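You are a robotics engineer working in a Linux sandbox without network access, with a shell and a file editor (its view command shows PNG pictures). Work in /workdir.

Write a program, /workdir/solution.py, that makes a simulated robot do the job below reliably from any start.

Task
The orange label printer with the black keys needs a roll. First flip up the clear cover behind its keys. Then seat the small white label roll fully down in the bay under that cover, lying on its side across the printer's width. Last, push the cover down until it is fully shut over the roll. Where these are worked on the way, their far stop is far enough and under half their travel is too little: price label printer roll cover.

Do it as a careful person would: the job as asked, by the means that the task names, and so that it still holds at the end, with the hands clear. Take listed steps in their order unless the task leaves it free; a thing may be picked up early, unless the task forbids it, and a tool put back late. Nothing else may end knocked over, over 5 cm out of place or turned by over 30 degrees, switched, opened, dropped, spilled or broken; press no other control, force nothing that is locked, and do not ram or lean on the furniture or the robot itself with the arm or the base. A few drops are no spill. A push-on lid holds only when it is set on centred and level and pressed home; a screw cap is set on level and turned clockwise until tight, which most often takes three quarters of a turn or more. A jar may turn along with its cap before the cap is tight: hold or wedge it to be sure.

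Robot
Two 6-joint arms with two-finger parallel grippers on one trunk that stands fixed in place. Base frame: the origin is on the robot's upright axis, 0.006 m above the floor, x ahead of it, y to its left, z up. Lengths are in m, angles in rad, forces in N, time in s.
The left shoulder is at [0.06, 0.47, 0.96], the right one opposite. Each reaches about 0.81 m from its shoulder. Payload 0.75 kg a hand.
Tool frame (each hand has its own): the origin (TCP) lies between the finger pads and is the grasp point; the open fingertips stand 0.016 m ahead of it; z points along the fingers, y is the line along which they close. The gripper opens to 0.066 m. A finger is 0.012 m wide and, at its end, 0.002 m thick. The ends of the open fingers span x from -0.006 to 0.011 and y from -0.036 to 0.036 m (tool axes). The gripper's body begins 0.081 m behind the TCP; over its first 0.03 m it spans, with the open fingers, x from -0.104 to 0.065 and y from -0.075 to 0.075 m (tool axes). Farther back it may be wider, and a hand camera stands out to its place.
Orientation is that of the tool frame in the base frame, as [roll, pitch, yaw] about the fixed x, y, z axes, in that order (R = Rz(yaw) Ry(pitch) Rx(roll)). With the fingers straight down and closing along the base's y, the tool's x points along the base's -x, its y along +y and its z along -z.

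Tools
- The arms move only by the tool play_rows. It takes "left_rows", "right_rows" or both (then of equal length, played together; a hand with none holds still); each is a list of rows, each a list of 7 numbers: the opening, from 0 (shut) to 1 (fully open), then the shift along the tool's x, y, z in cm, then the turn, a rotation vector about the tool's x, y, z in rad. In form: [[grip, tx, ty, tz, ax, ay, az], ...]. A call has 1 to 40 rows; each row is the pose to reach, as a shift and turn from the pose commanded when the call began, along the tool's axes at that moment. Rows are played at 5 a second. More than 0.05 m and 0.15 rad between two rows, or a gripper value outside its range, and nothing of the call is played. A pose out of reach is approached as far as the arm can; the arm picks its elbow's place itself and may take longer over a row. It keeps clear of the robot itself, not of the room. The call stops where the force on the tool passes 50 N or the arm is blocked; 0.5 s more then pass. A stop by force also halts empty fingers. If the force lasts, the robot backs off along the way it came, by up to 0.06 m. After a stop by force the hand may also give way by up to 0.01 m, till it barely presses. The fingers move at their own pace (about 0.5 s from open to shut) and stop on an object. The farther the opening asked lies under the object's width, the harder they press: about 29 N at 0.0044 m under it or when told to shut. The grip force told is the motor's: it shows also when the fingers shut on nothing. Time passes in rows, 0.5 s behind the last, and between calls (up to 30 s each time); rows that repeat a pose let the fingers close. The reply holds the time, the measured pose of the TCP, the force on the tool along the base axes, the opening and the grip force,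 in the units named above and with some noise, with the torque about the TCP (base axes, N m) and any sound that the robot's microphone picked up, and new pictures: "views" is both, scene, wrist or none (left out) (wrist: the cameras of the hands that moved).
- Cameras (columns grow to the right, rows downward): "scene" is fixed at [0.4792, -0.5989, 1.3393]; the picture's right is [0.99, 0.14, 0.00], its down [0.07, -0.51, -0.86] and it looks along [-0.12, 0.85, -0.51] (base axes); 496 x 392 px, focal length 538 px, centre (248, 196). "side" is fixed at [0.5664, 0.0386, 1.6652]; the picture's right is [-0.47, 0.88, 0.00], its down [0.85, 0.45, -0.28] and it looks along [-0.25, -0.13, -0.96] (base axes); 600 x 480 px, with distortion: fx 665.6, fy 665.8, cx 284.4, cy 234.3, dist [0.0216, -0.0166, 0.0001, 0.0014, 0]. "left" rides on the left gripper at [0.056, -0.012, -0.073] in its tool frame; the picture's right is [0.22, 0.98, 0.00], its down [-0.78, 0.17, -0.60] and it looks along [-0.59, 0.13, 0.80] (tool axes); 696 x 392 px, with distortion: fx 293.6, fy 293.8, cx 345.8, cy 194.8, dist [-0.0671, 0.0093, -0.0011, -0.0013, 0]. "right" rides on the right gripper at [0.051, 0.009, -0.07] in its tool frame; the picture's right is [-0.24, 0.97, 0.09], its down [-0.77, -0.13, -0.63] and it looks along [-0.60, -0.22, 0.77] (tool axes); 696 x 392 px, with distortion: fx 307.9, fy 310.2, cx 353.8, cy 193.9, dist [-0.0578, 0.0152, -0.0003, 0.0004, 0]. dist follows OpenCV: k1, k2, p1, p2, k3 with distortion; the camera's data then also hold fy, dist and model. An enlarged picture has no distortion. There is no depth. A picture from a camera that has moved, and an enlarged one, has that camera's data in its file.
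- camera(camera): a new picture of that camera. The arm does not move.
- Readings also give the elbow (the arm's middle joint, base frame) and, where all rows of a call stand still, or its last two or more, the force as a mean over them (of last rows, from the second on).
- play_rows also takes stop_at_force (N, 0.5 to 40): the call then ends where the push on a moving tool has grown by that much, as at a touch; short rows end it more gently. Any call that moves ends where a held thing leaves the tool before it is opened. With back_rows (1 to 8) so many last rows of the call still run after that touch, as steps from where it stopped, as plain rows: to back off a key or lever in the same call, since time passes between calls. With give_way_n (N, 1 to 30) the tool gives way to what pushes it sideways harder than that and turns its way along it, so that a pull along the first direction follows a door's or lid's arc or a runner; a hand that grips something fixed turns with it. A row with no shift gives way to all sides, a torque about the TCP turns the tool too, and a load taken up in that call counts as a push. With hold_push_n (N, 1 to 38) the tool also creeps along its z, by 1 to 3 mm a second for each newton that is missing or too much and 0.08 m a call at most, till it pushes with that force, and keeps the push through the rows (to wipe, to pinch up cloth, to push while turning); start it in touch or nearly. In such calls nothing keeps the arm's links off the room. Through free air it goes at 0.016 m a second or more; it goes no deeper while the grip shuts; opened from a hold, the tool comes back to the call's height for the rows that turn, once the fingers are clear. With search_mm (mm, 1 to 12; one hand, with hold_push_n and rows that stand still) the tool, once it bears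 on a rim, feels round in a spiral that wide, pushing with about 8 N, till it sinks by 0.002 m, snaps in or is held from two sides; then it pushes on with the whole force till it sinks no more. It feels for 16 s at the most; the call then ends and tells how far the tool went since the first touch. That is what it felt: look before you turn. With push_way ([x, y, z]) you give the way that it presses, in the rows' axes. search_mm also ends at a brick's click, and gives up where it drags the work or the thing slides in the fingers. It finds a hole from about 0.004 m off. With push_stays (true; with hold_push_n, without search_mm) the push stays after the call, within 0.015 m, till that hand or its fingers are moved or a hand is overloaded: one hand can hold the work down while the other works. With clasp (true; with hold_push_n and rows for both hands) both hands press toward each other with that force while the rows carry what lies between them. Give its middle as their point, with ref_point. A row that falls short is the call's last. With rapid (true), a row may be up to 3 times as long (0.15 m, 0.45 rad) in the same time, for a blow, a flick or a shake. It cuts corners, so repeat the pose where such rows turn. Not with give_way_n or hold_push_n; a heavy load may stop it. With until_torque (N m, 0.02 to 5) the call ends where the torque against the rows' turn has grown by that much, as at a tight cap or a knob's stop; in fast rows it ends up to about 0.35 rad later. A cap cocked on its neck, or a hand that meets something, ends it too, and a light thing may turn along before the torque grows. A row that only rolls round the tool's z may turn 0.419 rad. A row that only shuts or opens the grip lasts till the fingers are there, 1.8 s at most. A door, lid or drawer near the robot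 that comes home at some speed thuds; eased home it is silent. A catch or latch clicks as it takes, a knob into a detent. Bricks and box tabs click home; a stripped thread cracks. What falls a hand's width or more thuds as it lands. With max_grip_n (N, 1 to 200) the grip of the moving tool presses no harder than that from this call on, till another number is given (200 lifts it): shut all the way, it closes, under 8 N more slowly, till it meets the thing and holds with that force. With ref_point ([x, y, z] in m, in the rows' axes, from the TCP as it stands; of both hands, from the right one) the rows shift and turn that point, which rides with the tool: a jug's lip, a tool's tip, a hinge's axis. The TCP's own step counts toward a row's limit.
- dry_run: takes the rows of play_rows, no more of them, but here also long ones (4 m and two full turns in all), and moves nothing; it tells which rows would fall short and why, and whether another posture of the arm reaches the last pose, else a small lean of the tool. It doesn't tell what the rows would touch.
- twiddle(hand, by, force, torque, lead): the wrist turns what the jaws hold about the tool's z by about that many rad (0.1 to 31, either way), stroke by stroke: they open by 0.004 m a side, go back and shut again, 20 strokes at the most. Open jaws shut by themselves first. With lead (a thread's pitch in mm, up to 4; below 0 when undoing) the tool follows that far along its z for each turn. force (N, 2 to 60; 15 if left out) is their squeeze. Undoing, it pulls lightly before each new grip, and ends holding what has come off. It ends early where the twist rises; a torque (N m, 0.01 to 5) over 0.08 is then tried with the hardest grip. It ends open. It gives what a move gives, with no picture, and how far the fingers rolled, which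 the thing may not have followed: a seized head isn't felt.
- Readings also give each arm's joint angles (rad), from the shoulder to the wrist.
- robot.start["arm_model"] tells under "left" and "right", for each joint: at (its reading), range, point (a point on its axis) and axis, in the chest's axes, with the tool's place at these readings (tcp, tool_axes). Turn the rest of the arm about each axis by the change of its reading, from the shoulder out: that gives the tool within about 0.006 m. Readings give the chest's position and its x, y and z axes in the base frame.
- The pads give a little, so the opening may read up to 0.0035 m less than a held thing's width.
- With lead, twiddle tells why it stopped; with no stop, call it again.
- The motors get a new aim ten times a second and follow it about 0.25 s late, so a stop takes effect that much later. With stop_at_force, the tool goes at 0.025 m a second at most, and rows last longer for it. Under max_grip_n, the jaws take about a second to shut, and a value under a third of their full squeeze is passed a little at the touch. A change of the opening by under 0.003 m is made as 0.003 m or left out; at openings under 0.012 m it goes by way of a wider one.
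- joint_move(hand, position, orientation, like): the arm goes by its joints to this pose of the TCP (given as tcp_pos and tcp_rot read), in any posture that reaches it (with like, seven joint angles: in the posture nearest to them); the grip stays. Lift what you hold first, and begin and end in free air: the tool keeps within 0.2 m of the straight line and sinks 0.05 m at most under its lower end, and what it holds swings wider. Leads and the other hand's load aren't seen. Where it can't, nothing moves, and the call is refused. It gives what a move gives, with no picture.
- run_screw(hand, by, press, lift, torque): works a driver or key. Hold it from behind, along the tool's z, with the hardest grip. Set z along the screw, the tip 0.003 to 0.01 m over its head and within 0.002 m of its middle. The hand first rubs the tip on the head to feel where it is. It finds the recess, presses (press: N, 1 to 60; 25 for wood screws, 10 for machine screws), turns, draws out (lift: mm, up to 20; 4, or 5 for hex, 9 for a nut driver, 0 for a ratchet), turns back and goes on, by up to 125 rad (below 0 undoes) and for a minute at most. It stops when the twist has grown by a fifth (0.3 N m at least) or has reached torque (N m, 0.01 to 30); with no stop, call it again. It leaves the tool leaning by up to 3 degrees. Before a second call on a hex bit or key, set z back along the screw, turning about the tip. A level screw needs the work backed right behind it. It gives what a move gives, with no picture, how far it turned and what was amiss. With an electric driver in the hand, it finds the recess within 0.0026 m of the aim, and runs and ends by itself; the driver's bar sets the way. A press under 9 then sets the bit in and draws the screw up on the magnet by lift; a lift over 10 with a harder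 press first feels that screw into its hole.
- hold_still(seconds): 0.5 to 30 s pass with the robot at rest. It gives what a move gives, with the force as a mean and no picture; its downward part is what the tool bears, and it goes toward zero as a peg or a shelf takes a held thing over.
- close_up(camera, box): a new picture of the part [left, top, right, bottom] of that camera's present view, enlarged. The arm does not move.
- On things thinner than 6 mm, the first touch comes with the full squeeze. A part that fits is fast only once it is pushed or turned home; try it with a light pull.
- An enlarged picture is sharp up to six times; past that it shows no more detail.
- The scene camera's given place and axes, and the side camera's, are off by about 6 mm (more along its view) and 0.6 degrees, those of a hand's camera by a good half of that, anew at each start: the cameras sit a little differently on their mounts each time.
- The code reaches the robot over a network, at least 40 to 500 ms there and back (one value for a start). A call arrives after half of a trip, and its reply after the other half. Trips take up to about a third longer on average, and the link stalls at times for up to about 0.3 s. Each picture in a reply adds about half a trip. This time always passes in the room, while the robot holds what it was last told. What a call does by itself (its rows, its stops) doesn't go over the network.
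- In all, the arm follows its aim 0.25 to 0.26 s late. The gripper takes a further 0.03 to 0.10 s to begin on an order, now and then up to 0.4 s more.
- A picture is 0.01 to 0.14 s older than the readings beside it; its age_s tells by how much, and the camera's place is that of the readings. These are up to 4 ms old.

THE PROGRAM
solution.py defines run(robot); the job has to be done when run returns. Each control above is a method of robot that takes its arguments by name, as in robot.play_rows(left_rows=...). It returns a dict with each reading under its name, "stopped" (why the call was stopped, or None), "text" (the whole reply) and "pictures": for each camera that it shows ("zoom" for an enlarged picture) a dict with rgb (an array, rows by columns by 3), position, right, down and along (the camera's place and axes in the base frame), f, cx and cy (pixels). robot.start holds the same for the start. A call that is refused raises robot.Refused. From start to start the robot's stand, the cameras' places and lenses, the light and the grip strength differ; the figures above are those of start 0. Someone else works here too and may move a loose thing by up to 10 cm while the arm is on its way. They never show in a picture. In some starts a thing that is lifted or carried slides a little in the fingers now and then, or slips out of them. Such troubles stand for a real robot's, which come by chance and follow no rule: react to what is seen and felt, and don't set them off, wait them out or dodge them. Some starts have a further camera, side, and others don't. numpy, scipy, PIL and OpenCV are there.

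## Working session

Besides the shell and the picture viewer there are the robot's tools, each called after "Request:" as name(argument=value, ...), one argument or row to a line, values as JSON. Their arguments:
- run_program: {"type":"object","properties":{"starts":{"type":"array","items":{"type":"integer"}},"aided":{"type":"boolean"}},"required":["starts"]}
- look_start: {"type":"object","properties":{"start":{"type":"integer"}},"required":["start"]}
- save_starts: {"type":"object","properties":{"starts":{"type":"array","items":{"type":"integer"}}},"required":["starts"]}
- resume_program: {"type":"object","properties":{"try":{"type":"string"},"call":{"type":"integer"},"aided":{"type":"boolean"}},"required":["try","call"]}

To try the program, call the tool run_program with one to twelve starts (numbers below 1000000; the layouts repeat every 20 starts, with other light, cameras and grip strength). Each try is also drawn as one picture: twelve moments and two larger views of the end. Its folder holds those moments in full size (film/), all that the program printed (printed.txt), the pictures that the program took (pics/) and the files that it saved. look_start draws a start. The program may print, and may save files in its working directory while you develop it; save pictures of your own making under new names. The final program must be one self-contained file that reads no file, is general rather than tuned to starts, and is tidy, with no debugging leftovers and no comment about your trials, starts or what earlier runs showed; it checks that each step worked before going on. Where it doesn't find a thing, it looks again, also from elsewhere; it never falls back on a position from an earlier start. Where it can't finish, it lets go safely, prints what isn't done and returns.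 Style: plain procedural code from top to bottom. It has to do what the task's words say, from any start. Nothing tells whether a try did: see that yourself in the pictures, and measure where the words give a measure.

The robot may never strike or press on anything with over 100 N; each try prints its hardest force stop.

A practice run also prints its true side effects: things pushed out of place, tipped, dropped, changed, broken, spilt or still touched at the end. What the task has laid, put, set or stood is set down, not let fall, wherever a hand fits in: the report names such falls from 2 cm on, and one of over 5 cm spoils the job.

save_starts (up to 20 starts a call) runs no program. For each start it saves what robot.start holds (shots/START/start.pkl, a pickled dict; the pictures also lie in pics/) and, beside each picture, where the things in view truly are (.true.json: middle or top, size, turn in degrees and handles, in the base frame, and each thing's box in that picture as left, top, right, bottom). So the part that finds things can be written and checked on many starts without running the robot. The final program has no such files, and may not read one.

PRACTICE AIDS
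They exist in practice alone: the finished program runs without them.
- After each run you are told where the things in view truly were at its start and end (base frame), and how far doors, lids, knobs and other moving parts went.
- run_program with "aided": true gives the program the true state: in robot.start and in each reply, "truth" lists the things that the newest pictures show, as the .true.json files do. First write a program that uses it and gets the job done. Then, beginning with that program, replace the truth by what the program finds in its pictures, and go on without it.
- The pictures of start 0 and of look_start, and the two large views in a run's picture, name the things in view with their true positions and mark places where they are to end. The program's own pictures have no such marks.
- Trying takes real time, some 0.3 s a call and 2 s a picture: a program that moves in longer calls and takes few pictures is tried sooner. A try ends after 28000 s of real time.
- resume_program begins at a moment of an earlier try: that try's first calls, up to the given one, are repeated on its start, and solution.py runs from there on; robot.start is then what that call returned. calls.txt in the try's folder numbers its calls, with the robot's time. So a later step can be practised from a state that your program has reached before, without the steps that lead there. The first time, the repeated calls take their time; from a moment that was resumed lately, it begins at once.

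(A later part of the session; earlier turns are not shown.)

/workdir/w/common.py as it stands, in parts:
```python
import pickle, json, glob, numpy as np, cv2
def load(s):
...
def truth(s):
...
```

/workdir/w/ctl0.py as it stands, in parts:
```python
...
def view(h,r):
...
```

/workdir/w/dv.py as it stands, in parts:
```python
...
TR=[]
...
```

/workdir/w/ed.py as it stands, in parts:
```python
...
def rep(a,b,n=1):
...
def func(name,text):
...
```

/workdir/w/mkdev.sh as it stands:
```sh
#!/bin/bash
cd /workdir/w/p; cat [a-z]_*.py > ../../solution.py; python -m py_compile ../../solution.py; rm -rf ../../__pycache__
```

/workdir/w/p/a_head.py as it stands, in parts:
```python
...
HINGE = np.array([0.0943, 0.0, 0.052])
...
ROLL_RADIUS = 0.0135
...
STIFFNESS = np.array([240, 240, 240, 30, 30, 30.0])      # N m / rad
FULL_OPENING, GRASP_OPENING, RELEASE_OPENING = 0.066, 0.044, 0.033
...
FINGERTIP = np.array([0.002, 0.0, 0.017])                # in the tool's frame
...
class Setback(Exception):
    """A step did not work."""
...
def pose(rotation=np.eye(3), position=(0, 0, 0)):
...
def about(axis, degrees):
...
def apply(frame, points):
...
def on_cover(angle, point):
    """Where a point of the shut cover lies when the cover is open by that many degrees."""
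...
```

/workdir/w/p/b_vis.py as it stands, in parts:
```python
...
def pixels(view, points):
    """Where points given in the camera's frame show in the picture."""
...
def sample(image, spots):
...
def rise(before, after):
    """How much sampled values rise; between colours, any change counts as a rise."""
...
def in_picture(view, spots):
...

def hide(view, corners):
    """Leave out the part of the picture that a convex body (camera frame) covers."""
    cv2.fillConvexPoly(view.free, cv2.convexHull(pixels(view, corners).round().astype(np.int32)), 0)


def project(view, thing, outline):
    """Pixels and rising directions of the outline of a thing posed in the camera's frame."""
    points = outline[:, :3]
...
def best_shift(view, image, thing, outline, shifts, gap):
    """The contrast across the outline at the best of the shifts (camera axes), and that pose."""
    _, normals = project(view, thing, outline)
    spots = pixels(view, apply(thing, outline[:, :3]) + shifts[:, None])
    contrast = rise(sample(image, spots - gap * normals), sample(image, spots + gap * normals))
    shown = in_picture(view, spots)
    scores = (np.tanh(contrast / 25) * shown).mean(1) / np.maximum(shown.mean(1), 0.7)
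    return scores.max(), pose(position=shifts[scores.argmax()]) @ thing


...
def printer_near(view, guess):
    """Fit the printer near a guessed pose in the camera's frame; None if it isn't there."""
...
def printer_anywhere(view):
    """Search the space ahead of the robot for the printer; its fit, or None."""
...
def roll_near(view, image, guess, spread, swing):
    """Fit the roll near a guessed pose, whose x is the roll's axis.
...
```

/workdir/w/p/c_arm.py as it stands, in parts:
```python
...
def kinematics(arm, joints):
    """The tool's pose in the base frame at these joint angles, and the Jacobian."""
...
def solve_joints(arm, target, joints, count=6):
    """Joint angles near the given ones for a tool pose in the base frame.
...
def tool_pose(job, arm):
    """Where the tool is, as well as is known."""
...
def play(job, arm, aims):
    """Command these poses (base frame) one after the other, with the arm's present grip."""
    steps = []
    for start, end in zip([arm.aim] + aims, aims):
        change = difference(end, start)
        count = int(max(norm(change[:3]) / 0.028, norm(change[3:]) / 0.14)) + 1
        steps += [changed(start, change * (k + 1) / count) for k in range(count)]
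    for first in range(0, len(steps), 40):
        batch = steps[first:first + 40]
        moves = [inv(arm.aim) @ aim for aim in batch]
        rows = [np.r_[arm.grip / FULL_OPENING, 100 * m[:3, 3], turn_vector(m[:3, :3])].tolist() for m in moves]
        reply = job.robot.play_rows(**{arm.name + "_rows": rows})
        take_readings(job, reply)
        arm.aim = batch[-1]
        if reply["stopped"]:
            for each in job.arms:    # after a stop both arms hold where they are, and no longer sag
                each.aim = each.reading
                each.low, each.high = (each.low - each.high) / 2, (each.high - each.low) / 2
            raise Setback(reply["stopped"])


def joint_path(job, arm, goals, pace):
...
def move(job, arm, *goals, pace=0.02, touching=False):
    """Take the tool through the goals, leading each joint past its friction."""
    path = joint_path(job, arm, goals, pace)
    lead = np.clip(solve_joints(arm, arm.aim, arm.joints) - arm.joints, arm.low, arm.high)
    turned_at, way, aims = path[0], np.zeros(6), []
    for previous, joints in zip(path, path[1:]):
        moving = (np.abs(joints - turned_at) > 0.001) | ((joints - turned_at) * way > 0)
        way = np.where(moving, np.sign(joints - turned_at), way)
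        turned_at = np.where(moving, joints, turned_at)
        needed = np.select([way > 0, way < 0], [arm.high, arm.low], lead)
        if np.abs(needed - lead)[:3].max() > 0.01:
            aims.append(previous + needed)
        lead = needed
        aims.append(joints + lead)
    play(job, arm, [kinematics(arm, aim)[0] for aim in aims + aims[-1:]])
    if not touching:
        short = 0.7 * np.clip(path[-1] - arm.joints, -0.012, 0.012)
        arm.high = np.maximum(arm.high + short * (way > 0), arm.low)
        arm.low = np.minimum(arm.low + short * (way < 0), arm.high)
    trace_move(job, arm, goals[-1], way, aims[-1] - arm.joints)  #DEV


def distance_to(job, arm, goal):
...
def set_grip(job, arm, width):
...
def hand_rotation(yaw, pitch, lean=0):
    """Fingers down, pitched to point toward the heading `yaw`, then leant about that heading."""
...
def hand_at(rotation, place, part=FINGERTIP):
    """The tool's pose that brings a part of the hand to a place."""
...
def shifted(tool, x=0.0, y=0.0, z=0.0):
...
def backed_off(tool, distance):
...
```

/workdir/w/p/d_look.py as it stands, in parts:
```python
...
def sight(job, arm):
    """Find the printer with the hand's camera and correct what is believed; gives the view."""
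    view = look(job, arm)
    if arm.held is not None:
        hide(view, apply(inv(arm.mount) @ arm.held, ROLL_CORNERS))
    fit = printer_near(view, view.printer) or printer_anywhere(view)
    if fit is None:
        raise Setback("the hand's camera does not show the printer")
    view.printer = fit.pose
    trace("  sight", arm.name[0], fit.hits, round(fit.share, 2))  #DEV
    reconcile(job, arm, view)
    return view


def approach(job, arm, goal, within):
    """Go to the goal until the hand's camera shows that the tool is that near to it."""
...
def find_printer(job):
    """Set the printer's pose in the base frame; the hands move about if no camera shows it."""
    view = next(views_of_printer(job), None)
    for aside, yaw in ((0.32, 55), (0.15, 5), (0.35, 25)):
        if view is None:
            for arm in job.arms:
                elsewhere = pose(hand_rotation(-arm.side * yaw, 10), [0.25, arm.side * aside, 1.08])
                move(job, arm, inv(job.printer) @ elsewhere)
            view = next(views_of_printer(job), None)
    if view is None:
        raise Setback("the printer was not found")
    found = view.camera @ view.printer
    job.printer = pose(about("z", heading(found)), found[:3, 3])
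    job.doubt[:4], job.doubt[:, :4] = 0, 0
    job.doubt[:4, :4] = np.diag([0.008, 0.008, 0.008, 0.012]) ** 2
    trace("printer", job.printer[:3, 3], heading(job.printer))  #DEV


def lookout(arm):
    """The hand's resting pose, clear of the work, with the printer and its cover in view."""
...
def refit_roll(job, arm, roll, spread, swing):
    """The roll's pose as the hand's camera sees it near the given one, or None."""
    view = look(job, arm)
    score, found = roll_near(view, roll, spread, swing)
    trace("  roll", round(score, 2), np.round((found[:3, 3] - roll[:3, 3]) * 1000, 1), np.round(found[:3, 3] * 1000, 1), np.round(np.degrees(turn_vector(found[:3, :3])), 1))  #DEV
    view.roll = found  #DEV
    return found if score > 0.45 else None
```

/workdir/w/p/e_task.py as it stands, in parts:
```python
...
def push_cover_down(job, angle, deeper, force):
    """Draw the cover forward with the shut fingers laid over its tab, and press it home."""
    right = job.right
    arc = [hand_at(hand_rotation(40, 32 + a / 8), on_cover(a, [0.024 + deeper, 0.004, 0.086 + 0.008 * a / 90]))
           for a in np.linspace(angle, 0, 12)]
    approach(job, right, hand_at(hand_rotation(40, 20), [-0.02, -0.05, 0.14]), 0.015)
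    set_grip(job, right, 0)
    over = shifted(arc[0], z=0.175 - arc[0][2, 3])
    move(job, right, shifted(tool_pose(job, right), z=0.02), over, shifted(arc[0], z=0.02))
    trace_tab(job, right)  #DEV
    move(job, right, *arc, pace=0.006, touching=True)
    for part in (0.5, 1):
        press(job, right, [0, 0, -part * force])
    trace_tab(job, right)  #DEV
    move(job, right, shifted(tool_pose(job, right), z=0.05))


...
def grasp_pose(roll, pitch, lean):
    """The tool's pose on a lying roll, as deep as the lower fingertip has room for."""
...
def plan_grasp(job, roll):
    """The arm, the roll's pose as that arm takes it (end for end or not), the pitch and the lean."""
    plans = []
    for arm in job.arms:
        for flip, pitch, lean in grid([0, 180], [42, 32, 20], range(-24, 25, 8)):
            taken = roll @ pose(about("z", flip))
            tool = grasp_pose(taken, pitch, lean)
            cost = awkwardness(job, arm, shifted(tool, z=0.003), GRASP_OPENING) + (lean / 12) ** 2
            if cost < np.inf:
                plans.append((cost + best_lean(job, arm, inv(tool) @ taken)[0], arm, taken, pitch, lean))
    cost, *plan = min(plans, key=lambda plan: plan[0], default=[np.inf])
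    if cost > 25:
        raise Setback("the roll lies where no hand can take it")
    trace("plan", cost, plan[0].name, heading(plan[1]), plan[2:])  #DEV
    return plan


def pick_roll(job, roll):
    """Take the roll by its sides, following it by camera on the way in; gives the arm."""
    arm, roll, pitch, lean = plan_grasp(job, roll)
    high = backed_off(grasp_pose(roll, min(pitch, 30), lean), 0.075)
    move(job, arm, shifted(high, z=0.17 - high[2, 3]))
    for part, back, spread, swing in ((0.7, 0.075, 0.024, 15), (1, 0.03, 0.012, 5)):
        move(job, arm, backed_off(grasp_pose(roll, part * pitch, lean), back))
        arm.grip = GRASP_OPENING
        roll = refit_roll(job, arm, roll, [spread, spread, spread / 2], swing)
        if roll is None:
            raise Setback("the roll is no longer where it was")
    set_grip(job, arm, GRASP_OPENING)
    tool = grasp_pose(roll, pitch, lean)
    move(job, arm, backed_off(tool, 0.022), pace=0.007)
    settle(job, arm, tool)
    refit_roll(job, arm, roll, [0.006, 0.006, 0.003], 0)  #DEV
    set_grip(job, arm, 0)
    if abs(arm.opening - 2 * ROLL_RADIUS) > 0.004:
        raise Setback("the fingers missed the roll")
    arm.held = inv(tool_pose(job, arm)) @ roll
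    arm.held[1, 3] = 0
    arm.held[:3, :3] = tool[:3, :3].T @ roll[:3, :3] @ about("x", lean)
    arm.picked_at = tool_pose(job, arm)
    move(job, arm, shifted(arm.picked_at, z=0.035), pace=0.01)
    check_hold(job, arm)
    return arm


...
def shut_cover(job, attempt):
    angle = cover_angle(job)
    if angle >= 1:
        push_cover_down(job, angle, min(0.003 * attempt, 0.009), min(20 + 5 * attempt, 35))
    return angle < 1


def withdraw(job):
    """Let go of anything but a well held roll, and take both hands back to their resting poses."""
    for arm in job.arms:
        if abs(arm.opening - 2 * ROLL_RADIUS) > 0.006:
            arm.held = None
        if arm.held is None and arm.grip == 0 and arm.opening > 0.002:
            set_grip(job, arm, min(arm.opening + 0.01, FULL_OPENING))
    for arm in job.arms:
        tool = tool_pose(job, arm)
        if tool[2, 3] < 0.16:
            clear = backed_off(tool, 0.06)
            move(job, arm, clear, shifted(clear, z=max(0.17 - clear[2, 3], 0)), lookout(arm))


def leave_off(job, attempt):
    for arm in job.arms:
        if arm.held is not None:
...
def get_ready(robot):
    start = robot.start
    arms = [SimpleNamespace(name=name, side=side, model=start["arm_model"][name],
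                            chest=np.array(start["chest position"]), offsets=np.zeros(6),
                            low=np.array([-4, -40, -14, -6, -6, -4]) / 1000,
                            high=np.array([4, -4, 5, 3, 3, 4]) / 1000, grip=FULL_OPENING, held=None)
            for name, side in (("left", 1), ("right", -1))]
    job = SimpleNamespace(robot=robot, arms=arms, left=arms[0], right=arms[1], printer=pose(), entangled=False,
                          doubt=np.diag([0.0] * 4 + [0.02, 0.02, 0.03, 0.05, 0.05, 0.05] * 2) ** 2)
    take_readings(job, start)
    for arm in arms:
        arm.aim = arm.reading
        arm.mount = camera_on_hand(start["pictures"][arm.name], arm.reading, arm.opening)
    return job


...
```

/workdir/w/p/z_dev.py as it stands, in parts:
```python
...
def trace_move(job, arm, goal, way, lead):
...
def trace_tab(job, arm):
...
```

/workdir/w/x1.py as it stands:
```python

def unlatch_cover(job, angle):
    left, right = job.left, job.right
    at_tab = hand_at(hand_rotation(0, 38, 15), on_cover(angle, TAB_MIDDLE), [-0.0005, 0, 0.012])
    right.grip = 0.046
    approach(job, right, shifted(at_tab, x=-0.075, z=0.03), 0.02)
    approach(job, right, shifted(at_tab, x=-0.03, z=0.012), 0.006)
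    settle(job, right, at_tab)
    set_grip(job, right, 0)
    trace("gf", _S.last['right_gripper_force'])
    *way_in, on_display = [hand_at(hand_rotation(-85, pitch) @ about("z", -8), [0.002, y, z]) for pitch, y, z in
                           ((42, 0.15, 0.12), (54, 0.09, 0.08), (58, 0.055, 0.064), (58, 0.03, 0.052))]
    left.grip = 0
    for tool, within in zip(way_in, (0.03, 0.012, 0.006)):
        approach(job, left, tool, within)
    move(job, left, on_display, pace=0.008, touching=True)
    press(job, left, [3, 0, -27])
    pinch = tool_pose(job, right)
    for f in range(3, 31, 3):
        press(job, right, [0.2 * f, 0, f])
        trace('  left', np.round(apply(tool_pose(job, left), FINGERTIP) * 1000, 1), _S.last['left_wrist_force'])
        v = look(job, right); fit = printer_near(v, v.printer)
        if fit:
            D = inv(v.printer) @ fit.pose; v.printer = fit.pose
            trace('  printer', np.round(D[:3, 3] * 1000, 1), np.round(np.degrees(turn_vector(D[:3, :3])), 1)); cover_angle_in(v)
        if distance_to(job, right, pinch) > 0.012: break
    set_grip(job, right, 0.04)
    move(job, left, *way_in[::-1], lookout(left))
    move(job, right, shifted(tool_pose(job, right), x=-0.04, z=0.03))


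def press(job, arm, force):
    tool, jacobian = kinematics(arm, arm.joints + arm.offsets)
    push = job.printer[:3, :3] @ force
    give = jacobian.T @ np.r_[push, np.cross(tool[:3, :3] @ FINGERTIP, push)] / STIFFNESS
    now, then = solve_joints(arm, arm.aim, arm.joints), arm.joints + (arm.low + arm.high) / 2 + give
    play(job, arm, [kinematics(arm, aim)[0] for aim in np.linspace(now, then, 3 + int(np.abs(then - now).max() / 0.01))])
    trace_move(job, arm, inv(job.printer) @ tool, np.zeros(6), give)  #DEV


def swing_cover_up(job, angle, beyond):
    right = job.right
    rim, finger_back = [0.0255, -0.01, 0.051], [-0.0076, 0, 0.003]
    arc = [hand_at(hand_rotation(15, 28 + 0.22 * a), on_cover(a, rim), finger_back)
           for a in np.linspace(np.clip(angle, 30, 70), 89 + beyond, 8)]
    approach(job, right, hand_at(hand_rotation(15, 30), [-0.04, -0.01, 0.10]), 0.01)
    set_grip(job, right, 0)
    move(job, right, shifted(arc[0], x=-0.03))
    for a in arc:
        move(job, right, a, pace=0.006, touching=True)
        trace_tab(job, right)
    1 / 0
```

```bash
cd /workdir/w && cat > e10.py <<'E'
from ed import *
func('hide','''
def hide(view, corners):
    """Leave out the part of the picture that a convex body (camera frame) covers."""
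    hull = cv2.convexHull(pixels(view, corners).round().astype(np.int32))
    cv2.fillConvexPoly(view.free, hull, 0)
    cv2.polylines(view.free, [hull], True, 0, 5)
''')
rep('''    contrast = rise(sample(image, spots - gap * normals), sample(image, spots + gap * normals))
    shown = in_picture(view, spots)
''','''    inside, outside = spots - gap * normals, spots + gap * normals
    contrast = rise(sample(image, inside), sample(image, outside))
    shown = in_picture(view, inside) & in_picture(view, outside)
''')
rep('''    score, found = roll_near(view, roll, spread, swing)
''','''    score, found = max((roll_near(view, image, roll, spread, swing) for image in (view.not_white, view.colour)),
                       key=lambda entry: entry[0])
''')
rep("found if score > 0.45 else None","found if score > 0.65 else None")
rep('''    for part, back, spread, swing in ((0.7, 0.075, 0.024, 15), (1, 0.03, 0.012, 5)):
        move(job, arm, backed_off(grasp_pose(roll, part * pitch, lean), back))
        arm.grip = GRASP_OPENING
        roll = refit_roll(job, arm, roll, [spread, spread, spread / 2], swing)
''','''    for part, back, spread, swing in ((0.7, 0.075, 0.024, 15), (0.85, 0.035, 0.012, 5)):
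        move(job, arm, backed_off(grasp_pose(roll, part * pitch, lean), back))
        arm.grip = GRASP_OPENING
        roll = refit_roll(job, arm, roll, [spread, spread, spread / 2], swing)
''')
rep('''    high = backed_off(grasp_pose(roll, min''','''    if arm.side * roll[1, 3] < -0.02:
        other = job.left if arm is job.right else job.right
        move(job, other, shifted(lookout(other), x=-0.04, y=0.2 * other.side, z=0.04))
    high = backed_off(grasp_pose(roll, min''')
rep('''            if cost < np.inf:
                plans.append((cost + best_lean''','''            if cost < np.inf:
                plans.append((cost + across + best_lean''')
rep('''    for arm in job.arms:
        for flip, pitch''','''    for arm in job.arms:
        across = 10 if arm.side * roll[1, 3] < -0.06 else 0
        for flip, pitch''')
rep("    if cost > 25:","    if cost > 30:")
rep('''    """Command these poses (base frame) one after the other, with the arm's present grip."""''','''    """Command these poses (base frame) in turn, with the arm's present grip; gives the reply's text."""''')
rep('''            raise Setback(reply["stopped"])
''','''            raise Setback(reply["stopped"])
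    return reply["text"]
''')
rep('''    if not touching:
        short = 0.7 *''','''    if not touching:
        if np.abs(path[-1] - arm.joints).max() > 0.1:
            arm.aim = kinematics(arm, arm.joints + lead)[0]
            raise Setback("the arm is held up")
        short = 0.7 *''')
func('press','''
def press(job, arm, force, part=FINGERTIP):
    """Bear on what a part of the hand touches, building up to about that force; as play."""
    tool, jacobian = kinematics(arm, arm.joints + arm.offsets)
    push = job.printer[:3, :3] @ force
    give = jacobian.T @ np.r_[push, np.cross(tool[:3, :3] @ part, push)] / STIFFNESS
    start, end = solve_joints(arm, arm.aim, arm.joints), arm.joints + (arm.low + arm.high) / 2 + give
    aims = np.linspace(start, end, 3 + int(np.abs(end - start).max() / 0.012))
    text = play(job, arm, [kinematics(arm, aim)[0] for aim in aims])  #DEV
    trace_move(job, arm, inv(job.printer) @ tool, np.zeros(6), give)  #DEV
    return text  #DEV
    return play(job, arm, [kinematics(arm, aim)[0] for aim in aims])
''')
func('unlatch_cover','''
def unlatch_cover(job, angle):
    """Lift the cover out of its catch with a finger under its tab; the left hand holds the printer down."""
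    left, right = job.left, job.right
    level = about("y", 20) @ hand_rotation(22, 90) @ about("z", 90)
    lower_tip = FINGERTIP - [0, FULL_OPENING / 2, 0]
    under_tab = hand_at(level, on_cover(angle, [0.022, -0.003, 0.067]), lower_tip)
    move(job, right, shifted(under_tab, x=-0.08, y=-0.07, z=0.09))
    approach(job, right, backed_off(under_tab, 0.09), 0.02)
    approach(job, right, backed_off(under_tab, 0.04), 0.006)
    move(job, right, backed_off(under_tab, 0.012), pace=0.008)

    *way_in, on_display = [hand_at(hand_rotation(-81, pitch), [0.0015, y, z]) for pitch, y, z in
                           ((42, 0.15, 0.12), (50, 0.085, 0.082), (53, 0.042, 0.068), (53, 0.016, 0.051))]
    left.grip = 0
    for tool, within in zip(way_in, (0.03, 0.012, 0.006)):
        approach(job, left, tool, within)
    move(job, left, on_display, pace=0.008, touching=True)
    press(job, left, [3, 0, -20])

    move(job, right, under_tab, shifted(under_tab, x=0.002, z=0.008), pace=0.004, touching=True)
    latched = tool_pose(job, right)
    trace_tab(job, right)  #DEV
    for force in range(8, 37, 4):
        if force == 16:
            press(job, left, [5, 0, -33])
        press(job, right, force * np.array([0.3, -0.15, 0.95]), lower_tip)
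        trace_tab(job, right)  #DEV
        if distance_to(job, right, latched) > 0.018:
            break
    out, _, up = apply(tool_pose(job, right), lower_tip) - HINGE
    lifted = np.degrees(np.arctan2(up, -out)) - 18
    arc = [hand_at(level, on_cover(a, [0.022, -0.003, 0.076]), lower_tip) for a in np.arange(lifted + 4, 36, 4)]
    move(job, right, *(arc or [tool_pose(job, right)]), pace=0.005, touching=True)
    trace_tab(job, right)  #DEV
    move(job, left, *way_in[::-1], lookout(left))
    move(job, right, backed_off(tool_pose(job, right), 0.04), shifted(under_tab, x=-0.08, y=-0.07, z=0.09))
''')
rep("np.clip(angle, 30, 70), 89 + beyond","min(angle, 70), 89 + beyond")
rep('''    for part in (0.5, 1):
        press(job, right, [0, 0, -part * force])
''','''    for push in range(10, force + 1, 5):
        if "click" in press(job, right, push * np.array([0.15, 0.15, -1])):
            break
''')
rep("min(20 + 5 * attempt, 35))","min(25 + 5 * attempt, 40))")
func('withdraw','''
def withdraw(job):
    """Let go of anything but a well held roll, and take both hands back to their resting poses."""
    for arm in job.arms:
        if abs(arm.opening - 2 * ROLL_RADIUS) > 0.006:
            arm.held = None
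        if arm.held is None and arm.grip == 0 and arm.opening > 0.002:
            set_grip(job, arm, min(arm.opening + 0.01, FULL_OPENING))
    for arm in sorted(job.arms, key=lambda arm: arm.side * tool_pose(job, arm)[1, 3]):
        tool = tool_pose(job, arm)
        if tool[2, 3] < 0.16:
            clear = backed_off(tool, 0.06)
            move(job, arm, clear, shifted(clear, z=max(0.17 - clear[2, 3], 0)))
        if job.located:
            move(job, arm, lookout(arm))
''')
rep("printer=pose(), entangled=False,\n","printer=pose(),\n                          located=False, entangled=False,\n")
rep("    job.doubt[:4], job.doubt[:, :4] = 0, 0\n","    job.located = True\n    job.doubt[:4], job.doubt[:, :4] = 0, 0\n")
rep("    fit = printer_near(view, view.printer) or printer_anywhere(view)\n","""    fit = printer_near(view, view.printer)
    if fit is None or fit.share < 0.6:
        fit = max(fit, printer_anywhere(view), key=lambda fit: fit.hits if fit else 0)
""")
E
python e10.py; python t29.py 012_start7; ./mkdev.sh; python -c "
from dv import *
R=about('y', 20) @ hand_rotation(22, 90) @ about('z', 90);print(R)"
```

```text
/012_start7 61 0.0659 (1 (-0.1 -0 0.1) 0 | 1 (1 0.1 -0.8) 0 |)
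/012_start7 63 0.044 (0.83 (0.1 0 -0) 0 | 0.93 (0.1 -0 0.2) 0 |)
/012_start7 68 0.044 (0.19 (-8.3 -2.1 3.8) 9.3 | 0.85 (0.4 -0.1 -0.1) 0 |)
/012_start7 71 0.0254 (0.3 (1.2 0.2 -0.3) 0.1 | 0.82 (0.4 0 -0.1) 0 |)
/012_start7 76 0.0254 (0.24 (2.2 -0.1 -2.5) 3.5 | 0.26 (2.8 -0.1 -4) 4.1 |)
[[-0.352   0.342   0.8713]
 [ 0.9272  0.      0.3746]
 [ 0.1281  0.9397 -0.3171]]
```

Request:
run_program(
  starts=[7],
  aided=true,
)

```text
start 7: the program ran to its end; ended at 153 s after 83 calls; force stops 0; side effects: none; picture: runs/014_start7/film.png
truly, at the start (base frame, m): price label printer roll cover middle [0.527, -0.067, 0.869], turned to -0.0 degrees (shut 0.0, open 90.0); label roll middle [0.501, 0.072, 0.809], turned -86.0 degrees; label printer's roll bay top [0.531, -0.067, 0.845], turned -86.0 degrees; price label printer print key middle [0.396, -0.11, 0.823], slid to -0.0 (shut 0.0, open 0.002); price label printer nine key middle [0.416, -0.109, 0.827], slid to -0.0 (shut 0.0, open 0.002); price label printer zero key middle [0.393, -0.077, 0.823], slid to -0.0 (shut 0.0, open 0.002); price label printer six key middle [0.436, -0.108, 0.832], slid to -0.0 (shut 0.0, open 0.002); price label printer eight key middle [0.413, -0.075, 0.827], slid to -0.0 (shut 0.0, open 0.002); price label printer three key middle [0.456, -0.106, 0.837], slid to -0.0 (shut 0.0, open 0.002); price label printer five key middle [0.433, -0.074, 0.832], slid to -0.0 (shut 0.0, open 0.002); price label printer clear key middle [0.391, -0.043, 0.823], slid to -0.0 (shut 0.0, open 0.002); price label printer two key middle [0.453, -0.072, 0.837], slid to -0.0 (shut 0.0, open 0.002); price label printer seven key middle [0.411, -0.041, 0.827], slid to -0.0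 (shut 0.0, open 0.002); price label printer four key middle [0.431, -0.04, 0.832], slid to -0.0 (shut 0.0, open 0.002); price label printer one key middle [0.451, -0.039, 0.837], slid to -0.0 (shut 0.0, open 0.002); price label printer middle [0.476, -0.071, 0.823], turned -86.0 degrees
truly, at the end (base frame, m): price label printer roll cover middle [0.528, -0.067, 0.869], turned to -0.0 degrees (shut 0.0, open 90.0); label roll middle [0.531, -0.063, 0.859], turned 4.0 degrees; label printer's roll bay top [0.532, -0.067, 0.845], turned -86.0 degrees; price label printer six key middle [0.437, -0.108, 0.832], slid to -0.0 (shut 0.0, open 0.002); price label printer three key middle [0.457, -0.106, 0.837], slid to -0.0 (shut 0.0, open 0.002); price label printer four key middle [0.432, -0.04, 0.832], slid to -0.0 (shut 0.0, open 0.002); price label printer one key middle [0.452, -0.039, 0.837], slid to -0.0 (shut 0.0, open 0.002); price label printer nine key middle [0.417, -0.109, 0.827], slid to -0.0 (shut 0.0, open 0.002); price label printer seven key middle [0.412, -0.042, 0.827], slid to -0.0 (shut 0.0, open 0.002); price label printer print key middle [0.397, -0.111, 0.823], slid to -0.0 (shut 0.0, open 0.002); price label printer clear key middle [0.392, -0.043, 0.823], slid to -0.0 (shut 0.0, open 0.002); price label printer five key middle [0.435, -0.074, 0.832], slid to -0.0 (shut 0.0, open 0.002); price label printer two key middle [0.454, -0.073, 0.837], slid to -0.0 (shut 0.0, open 0.002); price label printer eight key middle [0.415, -0.075, 0.827], slid to -0.0 (shut 0.0, open 0.002); price label printer zero key middle [0.395, -0.077, 0.823], slid to -0.0 (shut 0.0, open 0.002); price label printer middle [0.478, -0.071, 0.823], turned -86.0 degrees
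truly, parts that move: price label printer roll cover turns from 0 (shut) to 90 (open) degrees: -0 at the start, -0 to 89.1 on the way, -0 at the end; price label printer print key slides from 0 (shut) to 2 (open) mm: -0 at the start, -0 to -0 on the way, -0 at the end; price label printer nine key slides from 0 (shut) to 2 (open) mm: -0 at the start, -0 to -0 on the way, -0 at the end; price label printer zero key slides from 0 (shut) to 2 (open) mm: -0 at the start, -0 to -0 on the way, -0 at the end; price label printer six key slides from 0 (shut) to 2 (open) mm: -0 at the start, -0 to -0 on the way, -0 at the end; price label printer eight key slides from 0 (shut) to 2 (open) mm: -0 at the start, -0 to -0 on the way, -0 at the end; price label printer three key slides from 0 (shut) to 2 (open) mm: -0 at the start, -0 to -0 on the way, -0 at the end; price label printer five key slides from 0 (shut) to 2 (open) mm: -0 at the start, -0 to -0 on the way, -0 at the end
Done: the roll lies in its bay and the cover is shut.
```

```bash
cd /workdir && cut -c1-150 runs/014_start7/out.txt | sed -n '8,/rolls/p' | head -70
```

```text
  9 unlatch/m r (-48 -73 187) err (-1 0.1 -1.1) -++--- (-2 -3 2 -2 -3 -9) F (-2 2 4) 0.0659
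 10 approac/m r (-46 -35 127) err (-1 1.2 0.5) ++--++ (4 1 -13 5 13 -3) F (-6 -8 6) 0.0659
 11   sight r 279 1 e (-2 7.5 3.8) (1.8 -0.5 0.8)  2 (1 7 -4 -12 -13 -34) (482 -72 793) 3.9
 12 approac/m r (-1 -18 108) err (0.7 -0.1 -2.7) -+-+-- (1 -5 -10 6 2 -7) F (-9 -8 4) 0.0659
 13   sight r 154 0.81 e (-0.7 0.1 0.2) (0.1 0 0.1)  0 (2 6 -3 -13 -13 -34) (482 -71 793) 3.9
 14 unlatch/m r (21 -7 101) err (-1.4 0.4 -0.9) -+---- (-2 -3 -14 0 1 -8) F (-10 -8 4) 0.0659
 15 approac/m l (2 151 116) err (0.1 1.3 -3.9) -+++-- (-3 -5 -4 6 4 -5) F (-5 2 3) 0
 16   sight l 305 0.81 e (-1.3 -1.5 -0.3) (-0.4 0.4 -0.3)  2 (-25 4 -2 54 -5 -4) (481 -72 794) 3.9
 17 approac/m l (1 85 82) err (-0.9 -0.3 -0.2) ++-+-- (3 -4 -14 8 -2 -5) F (-14 13 3) 0
 18   sight l 248 0.69 e (-0.1 0.6 -0.2) (0 0.1 -0.1)  0 (-25 3 -2 54 -5 -4) (481 -72 794) 4
 19 approac/m l (0 42 66) err (-1.1 0.4 -1.8) ++-+-- (4 -7 -13 11 -9 -1) F (-13 14 5) 0
 20   sight l 194 0.58 e (0.2 0.6 0) (-0.1 0.1 -0.1)  0 (-26 4 -3 54 -3 -4) (481 -73 795) 4
 21 unlatch/m l (0 16 52) err (-1.8 0 1.1) ++---+ (-1 1 -22 1 1 4) F (-13 15 7) 0
 22 unlatch/p l (-4 15 51) err (-3.5 -1.1 -1.3) 000000 (-7 55 32 -56 -6 0) F (9 -11 19) 0
 23 unlatch/m r (33 -1 101) err (-2.7 2.3 -5.2) ---+-- (-8 -48 -14 5 0 -12) F (-4 -1 -10) 0.0659
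 25 unlatch/p r (36 0 115) err (3.2 0.9 13) 000000 (-6 -19 -13 -6 56 -1) F (-7 -3 -4) 0.0659
 26       true ((9.5 (0.573 -0.064 0.847)) (0.501 0.072 0.809))
 27 unlatch/p r (46 -4 139) err (9.7 -4.2 23.3) 000000 (-9 -29 -20 -10 85 -1) F (1 3 -8) 0.0659
 28       true ((25.5 (0.573 -0.064 0.847)) (0.501 0.072 0.809))
 29 unlatch/m r (60 -3 145) err (0 0.2 1.1) ---+-- (-3 -38 -11 -6 2 6) F (-3 -1 -8) 0.0659
 30       true ((34.7 (0.573 -0.064 0.847)) (0.501 0.072 0.809))
 31 unlatch/m l (-80 161 198) err (0.4 0.6 -2.1) +---++ (4 -41 -18 -3 6 7) F (0 1 -9) 0
 32 unlatch/m r (-47 -74 191) err (-0.7 -0.8 2.9) +-++++ (3 -32 0 -3 7 2) F (10 9 -5) 0.0659
 33 approac/m r (-81 -160 200) err (-0.6 -0.3 0.3) -+-+++ (-3 -2 -13 5 5 2) F (-12 -6 -5) 0.0659
 34       true ((35.3 (0.573 -0.064 0.847)) (0.501 0.072 0.809))
 34   sight r 328 1 e (-0.8 -0.4 0.4) (0.1 0.2 0.1)  1 (1 1 1 -12 -12 -34) (482 -72 794) 4
 34 tab 35.3 0.92 1
 35 approac/m r (-41 -10 99) err (-0.7 -0.2 -0.9) ++---+ (3 -4 -11 -6 -5 6) F (-9 -10 2) 0.0659
 36   sight r 193 0.98 e (-1 -0.2 -0.4) (0 -0.1 -0.2)  1 (2 2 1 -12 -11 -33) (482 -72 794) 4
 37 grip right 0 0
 38 swing_c/m r (7 -11 72) err (-0.7 -1.1 -1.5) -+---+ (-2 -5 -12 -8 -9 6) F (-11 -11 3) 0
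 39 swing_c/m r (95 -8 103) err (-0.8 0.6 -1.6) -+---+ (-4 -7 -10 -14 -11 12) F (-13 -12 4) 0
 40       true ((88.8 (0.573 -0.064 0.847)) (0.501 0.072 0.809))
 41 swing_c/m r (15 -10 137) err (-0.9 -1 -7.5) +-++++ (2 -46 1 -4 -1 2) F (12 12 -5) 0
 42 approac/m r (-80 -161 203) err (-0.3 -1 2.7) --+++- (-3 -34 -1 3 3 0) F (13 8 1) 0.0658
 43       true ((89.1 (0.573 -0.064 0.847)) (0.501 0.072 0.809))
 43   sight r 332 1 e (1.1 -0.1 0.6) (0 0 0.1)  0 (1 3 -1 -12 -12 -32) (482 -71 794) 4
 43 tab 89.9 0.96 1
 44 approac/m l (-81 158 199) err (-1.3 -2 -0.5) --0+-+ (-6 -44 -14 5 -6 -1) F (1 -3 -6) 0.0659
 45   sight l 352 0.96 e (-0.4 -0.8 2.1) (-0.3 -0.3 -0.4)  2 (-27 1 0 55 -4 -8) (482 -72 794) 4.1
 45 rolls ((1 (33 141 14) 1) (1 (33 141 14) 1) (0.55 (136 -127 13) -18))
```

```bash
cd /workdir/w && python - <<'E'
from ed import *
rep("[3, 0, -20]","[7, -4, -20]")
rep("[5, 0, -33]","[10, -5, -33]")
E
./mkdev.sh
```

```text
(no output)
```

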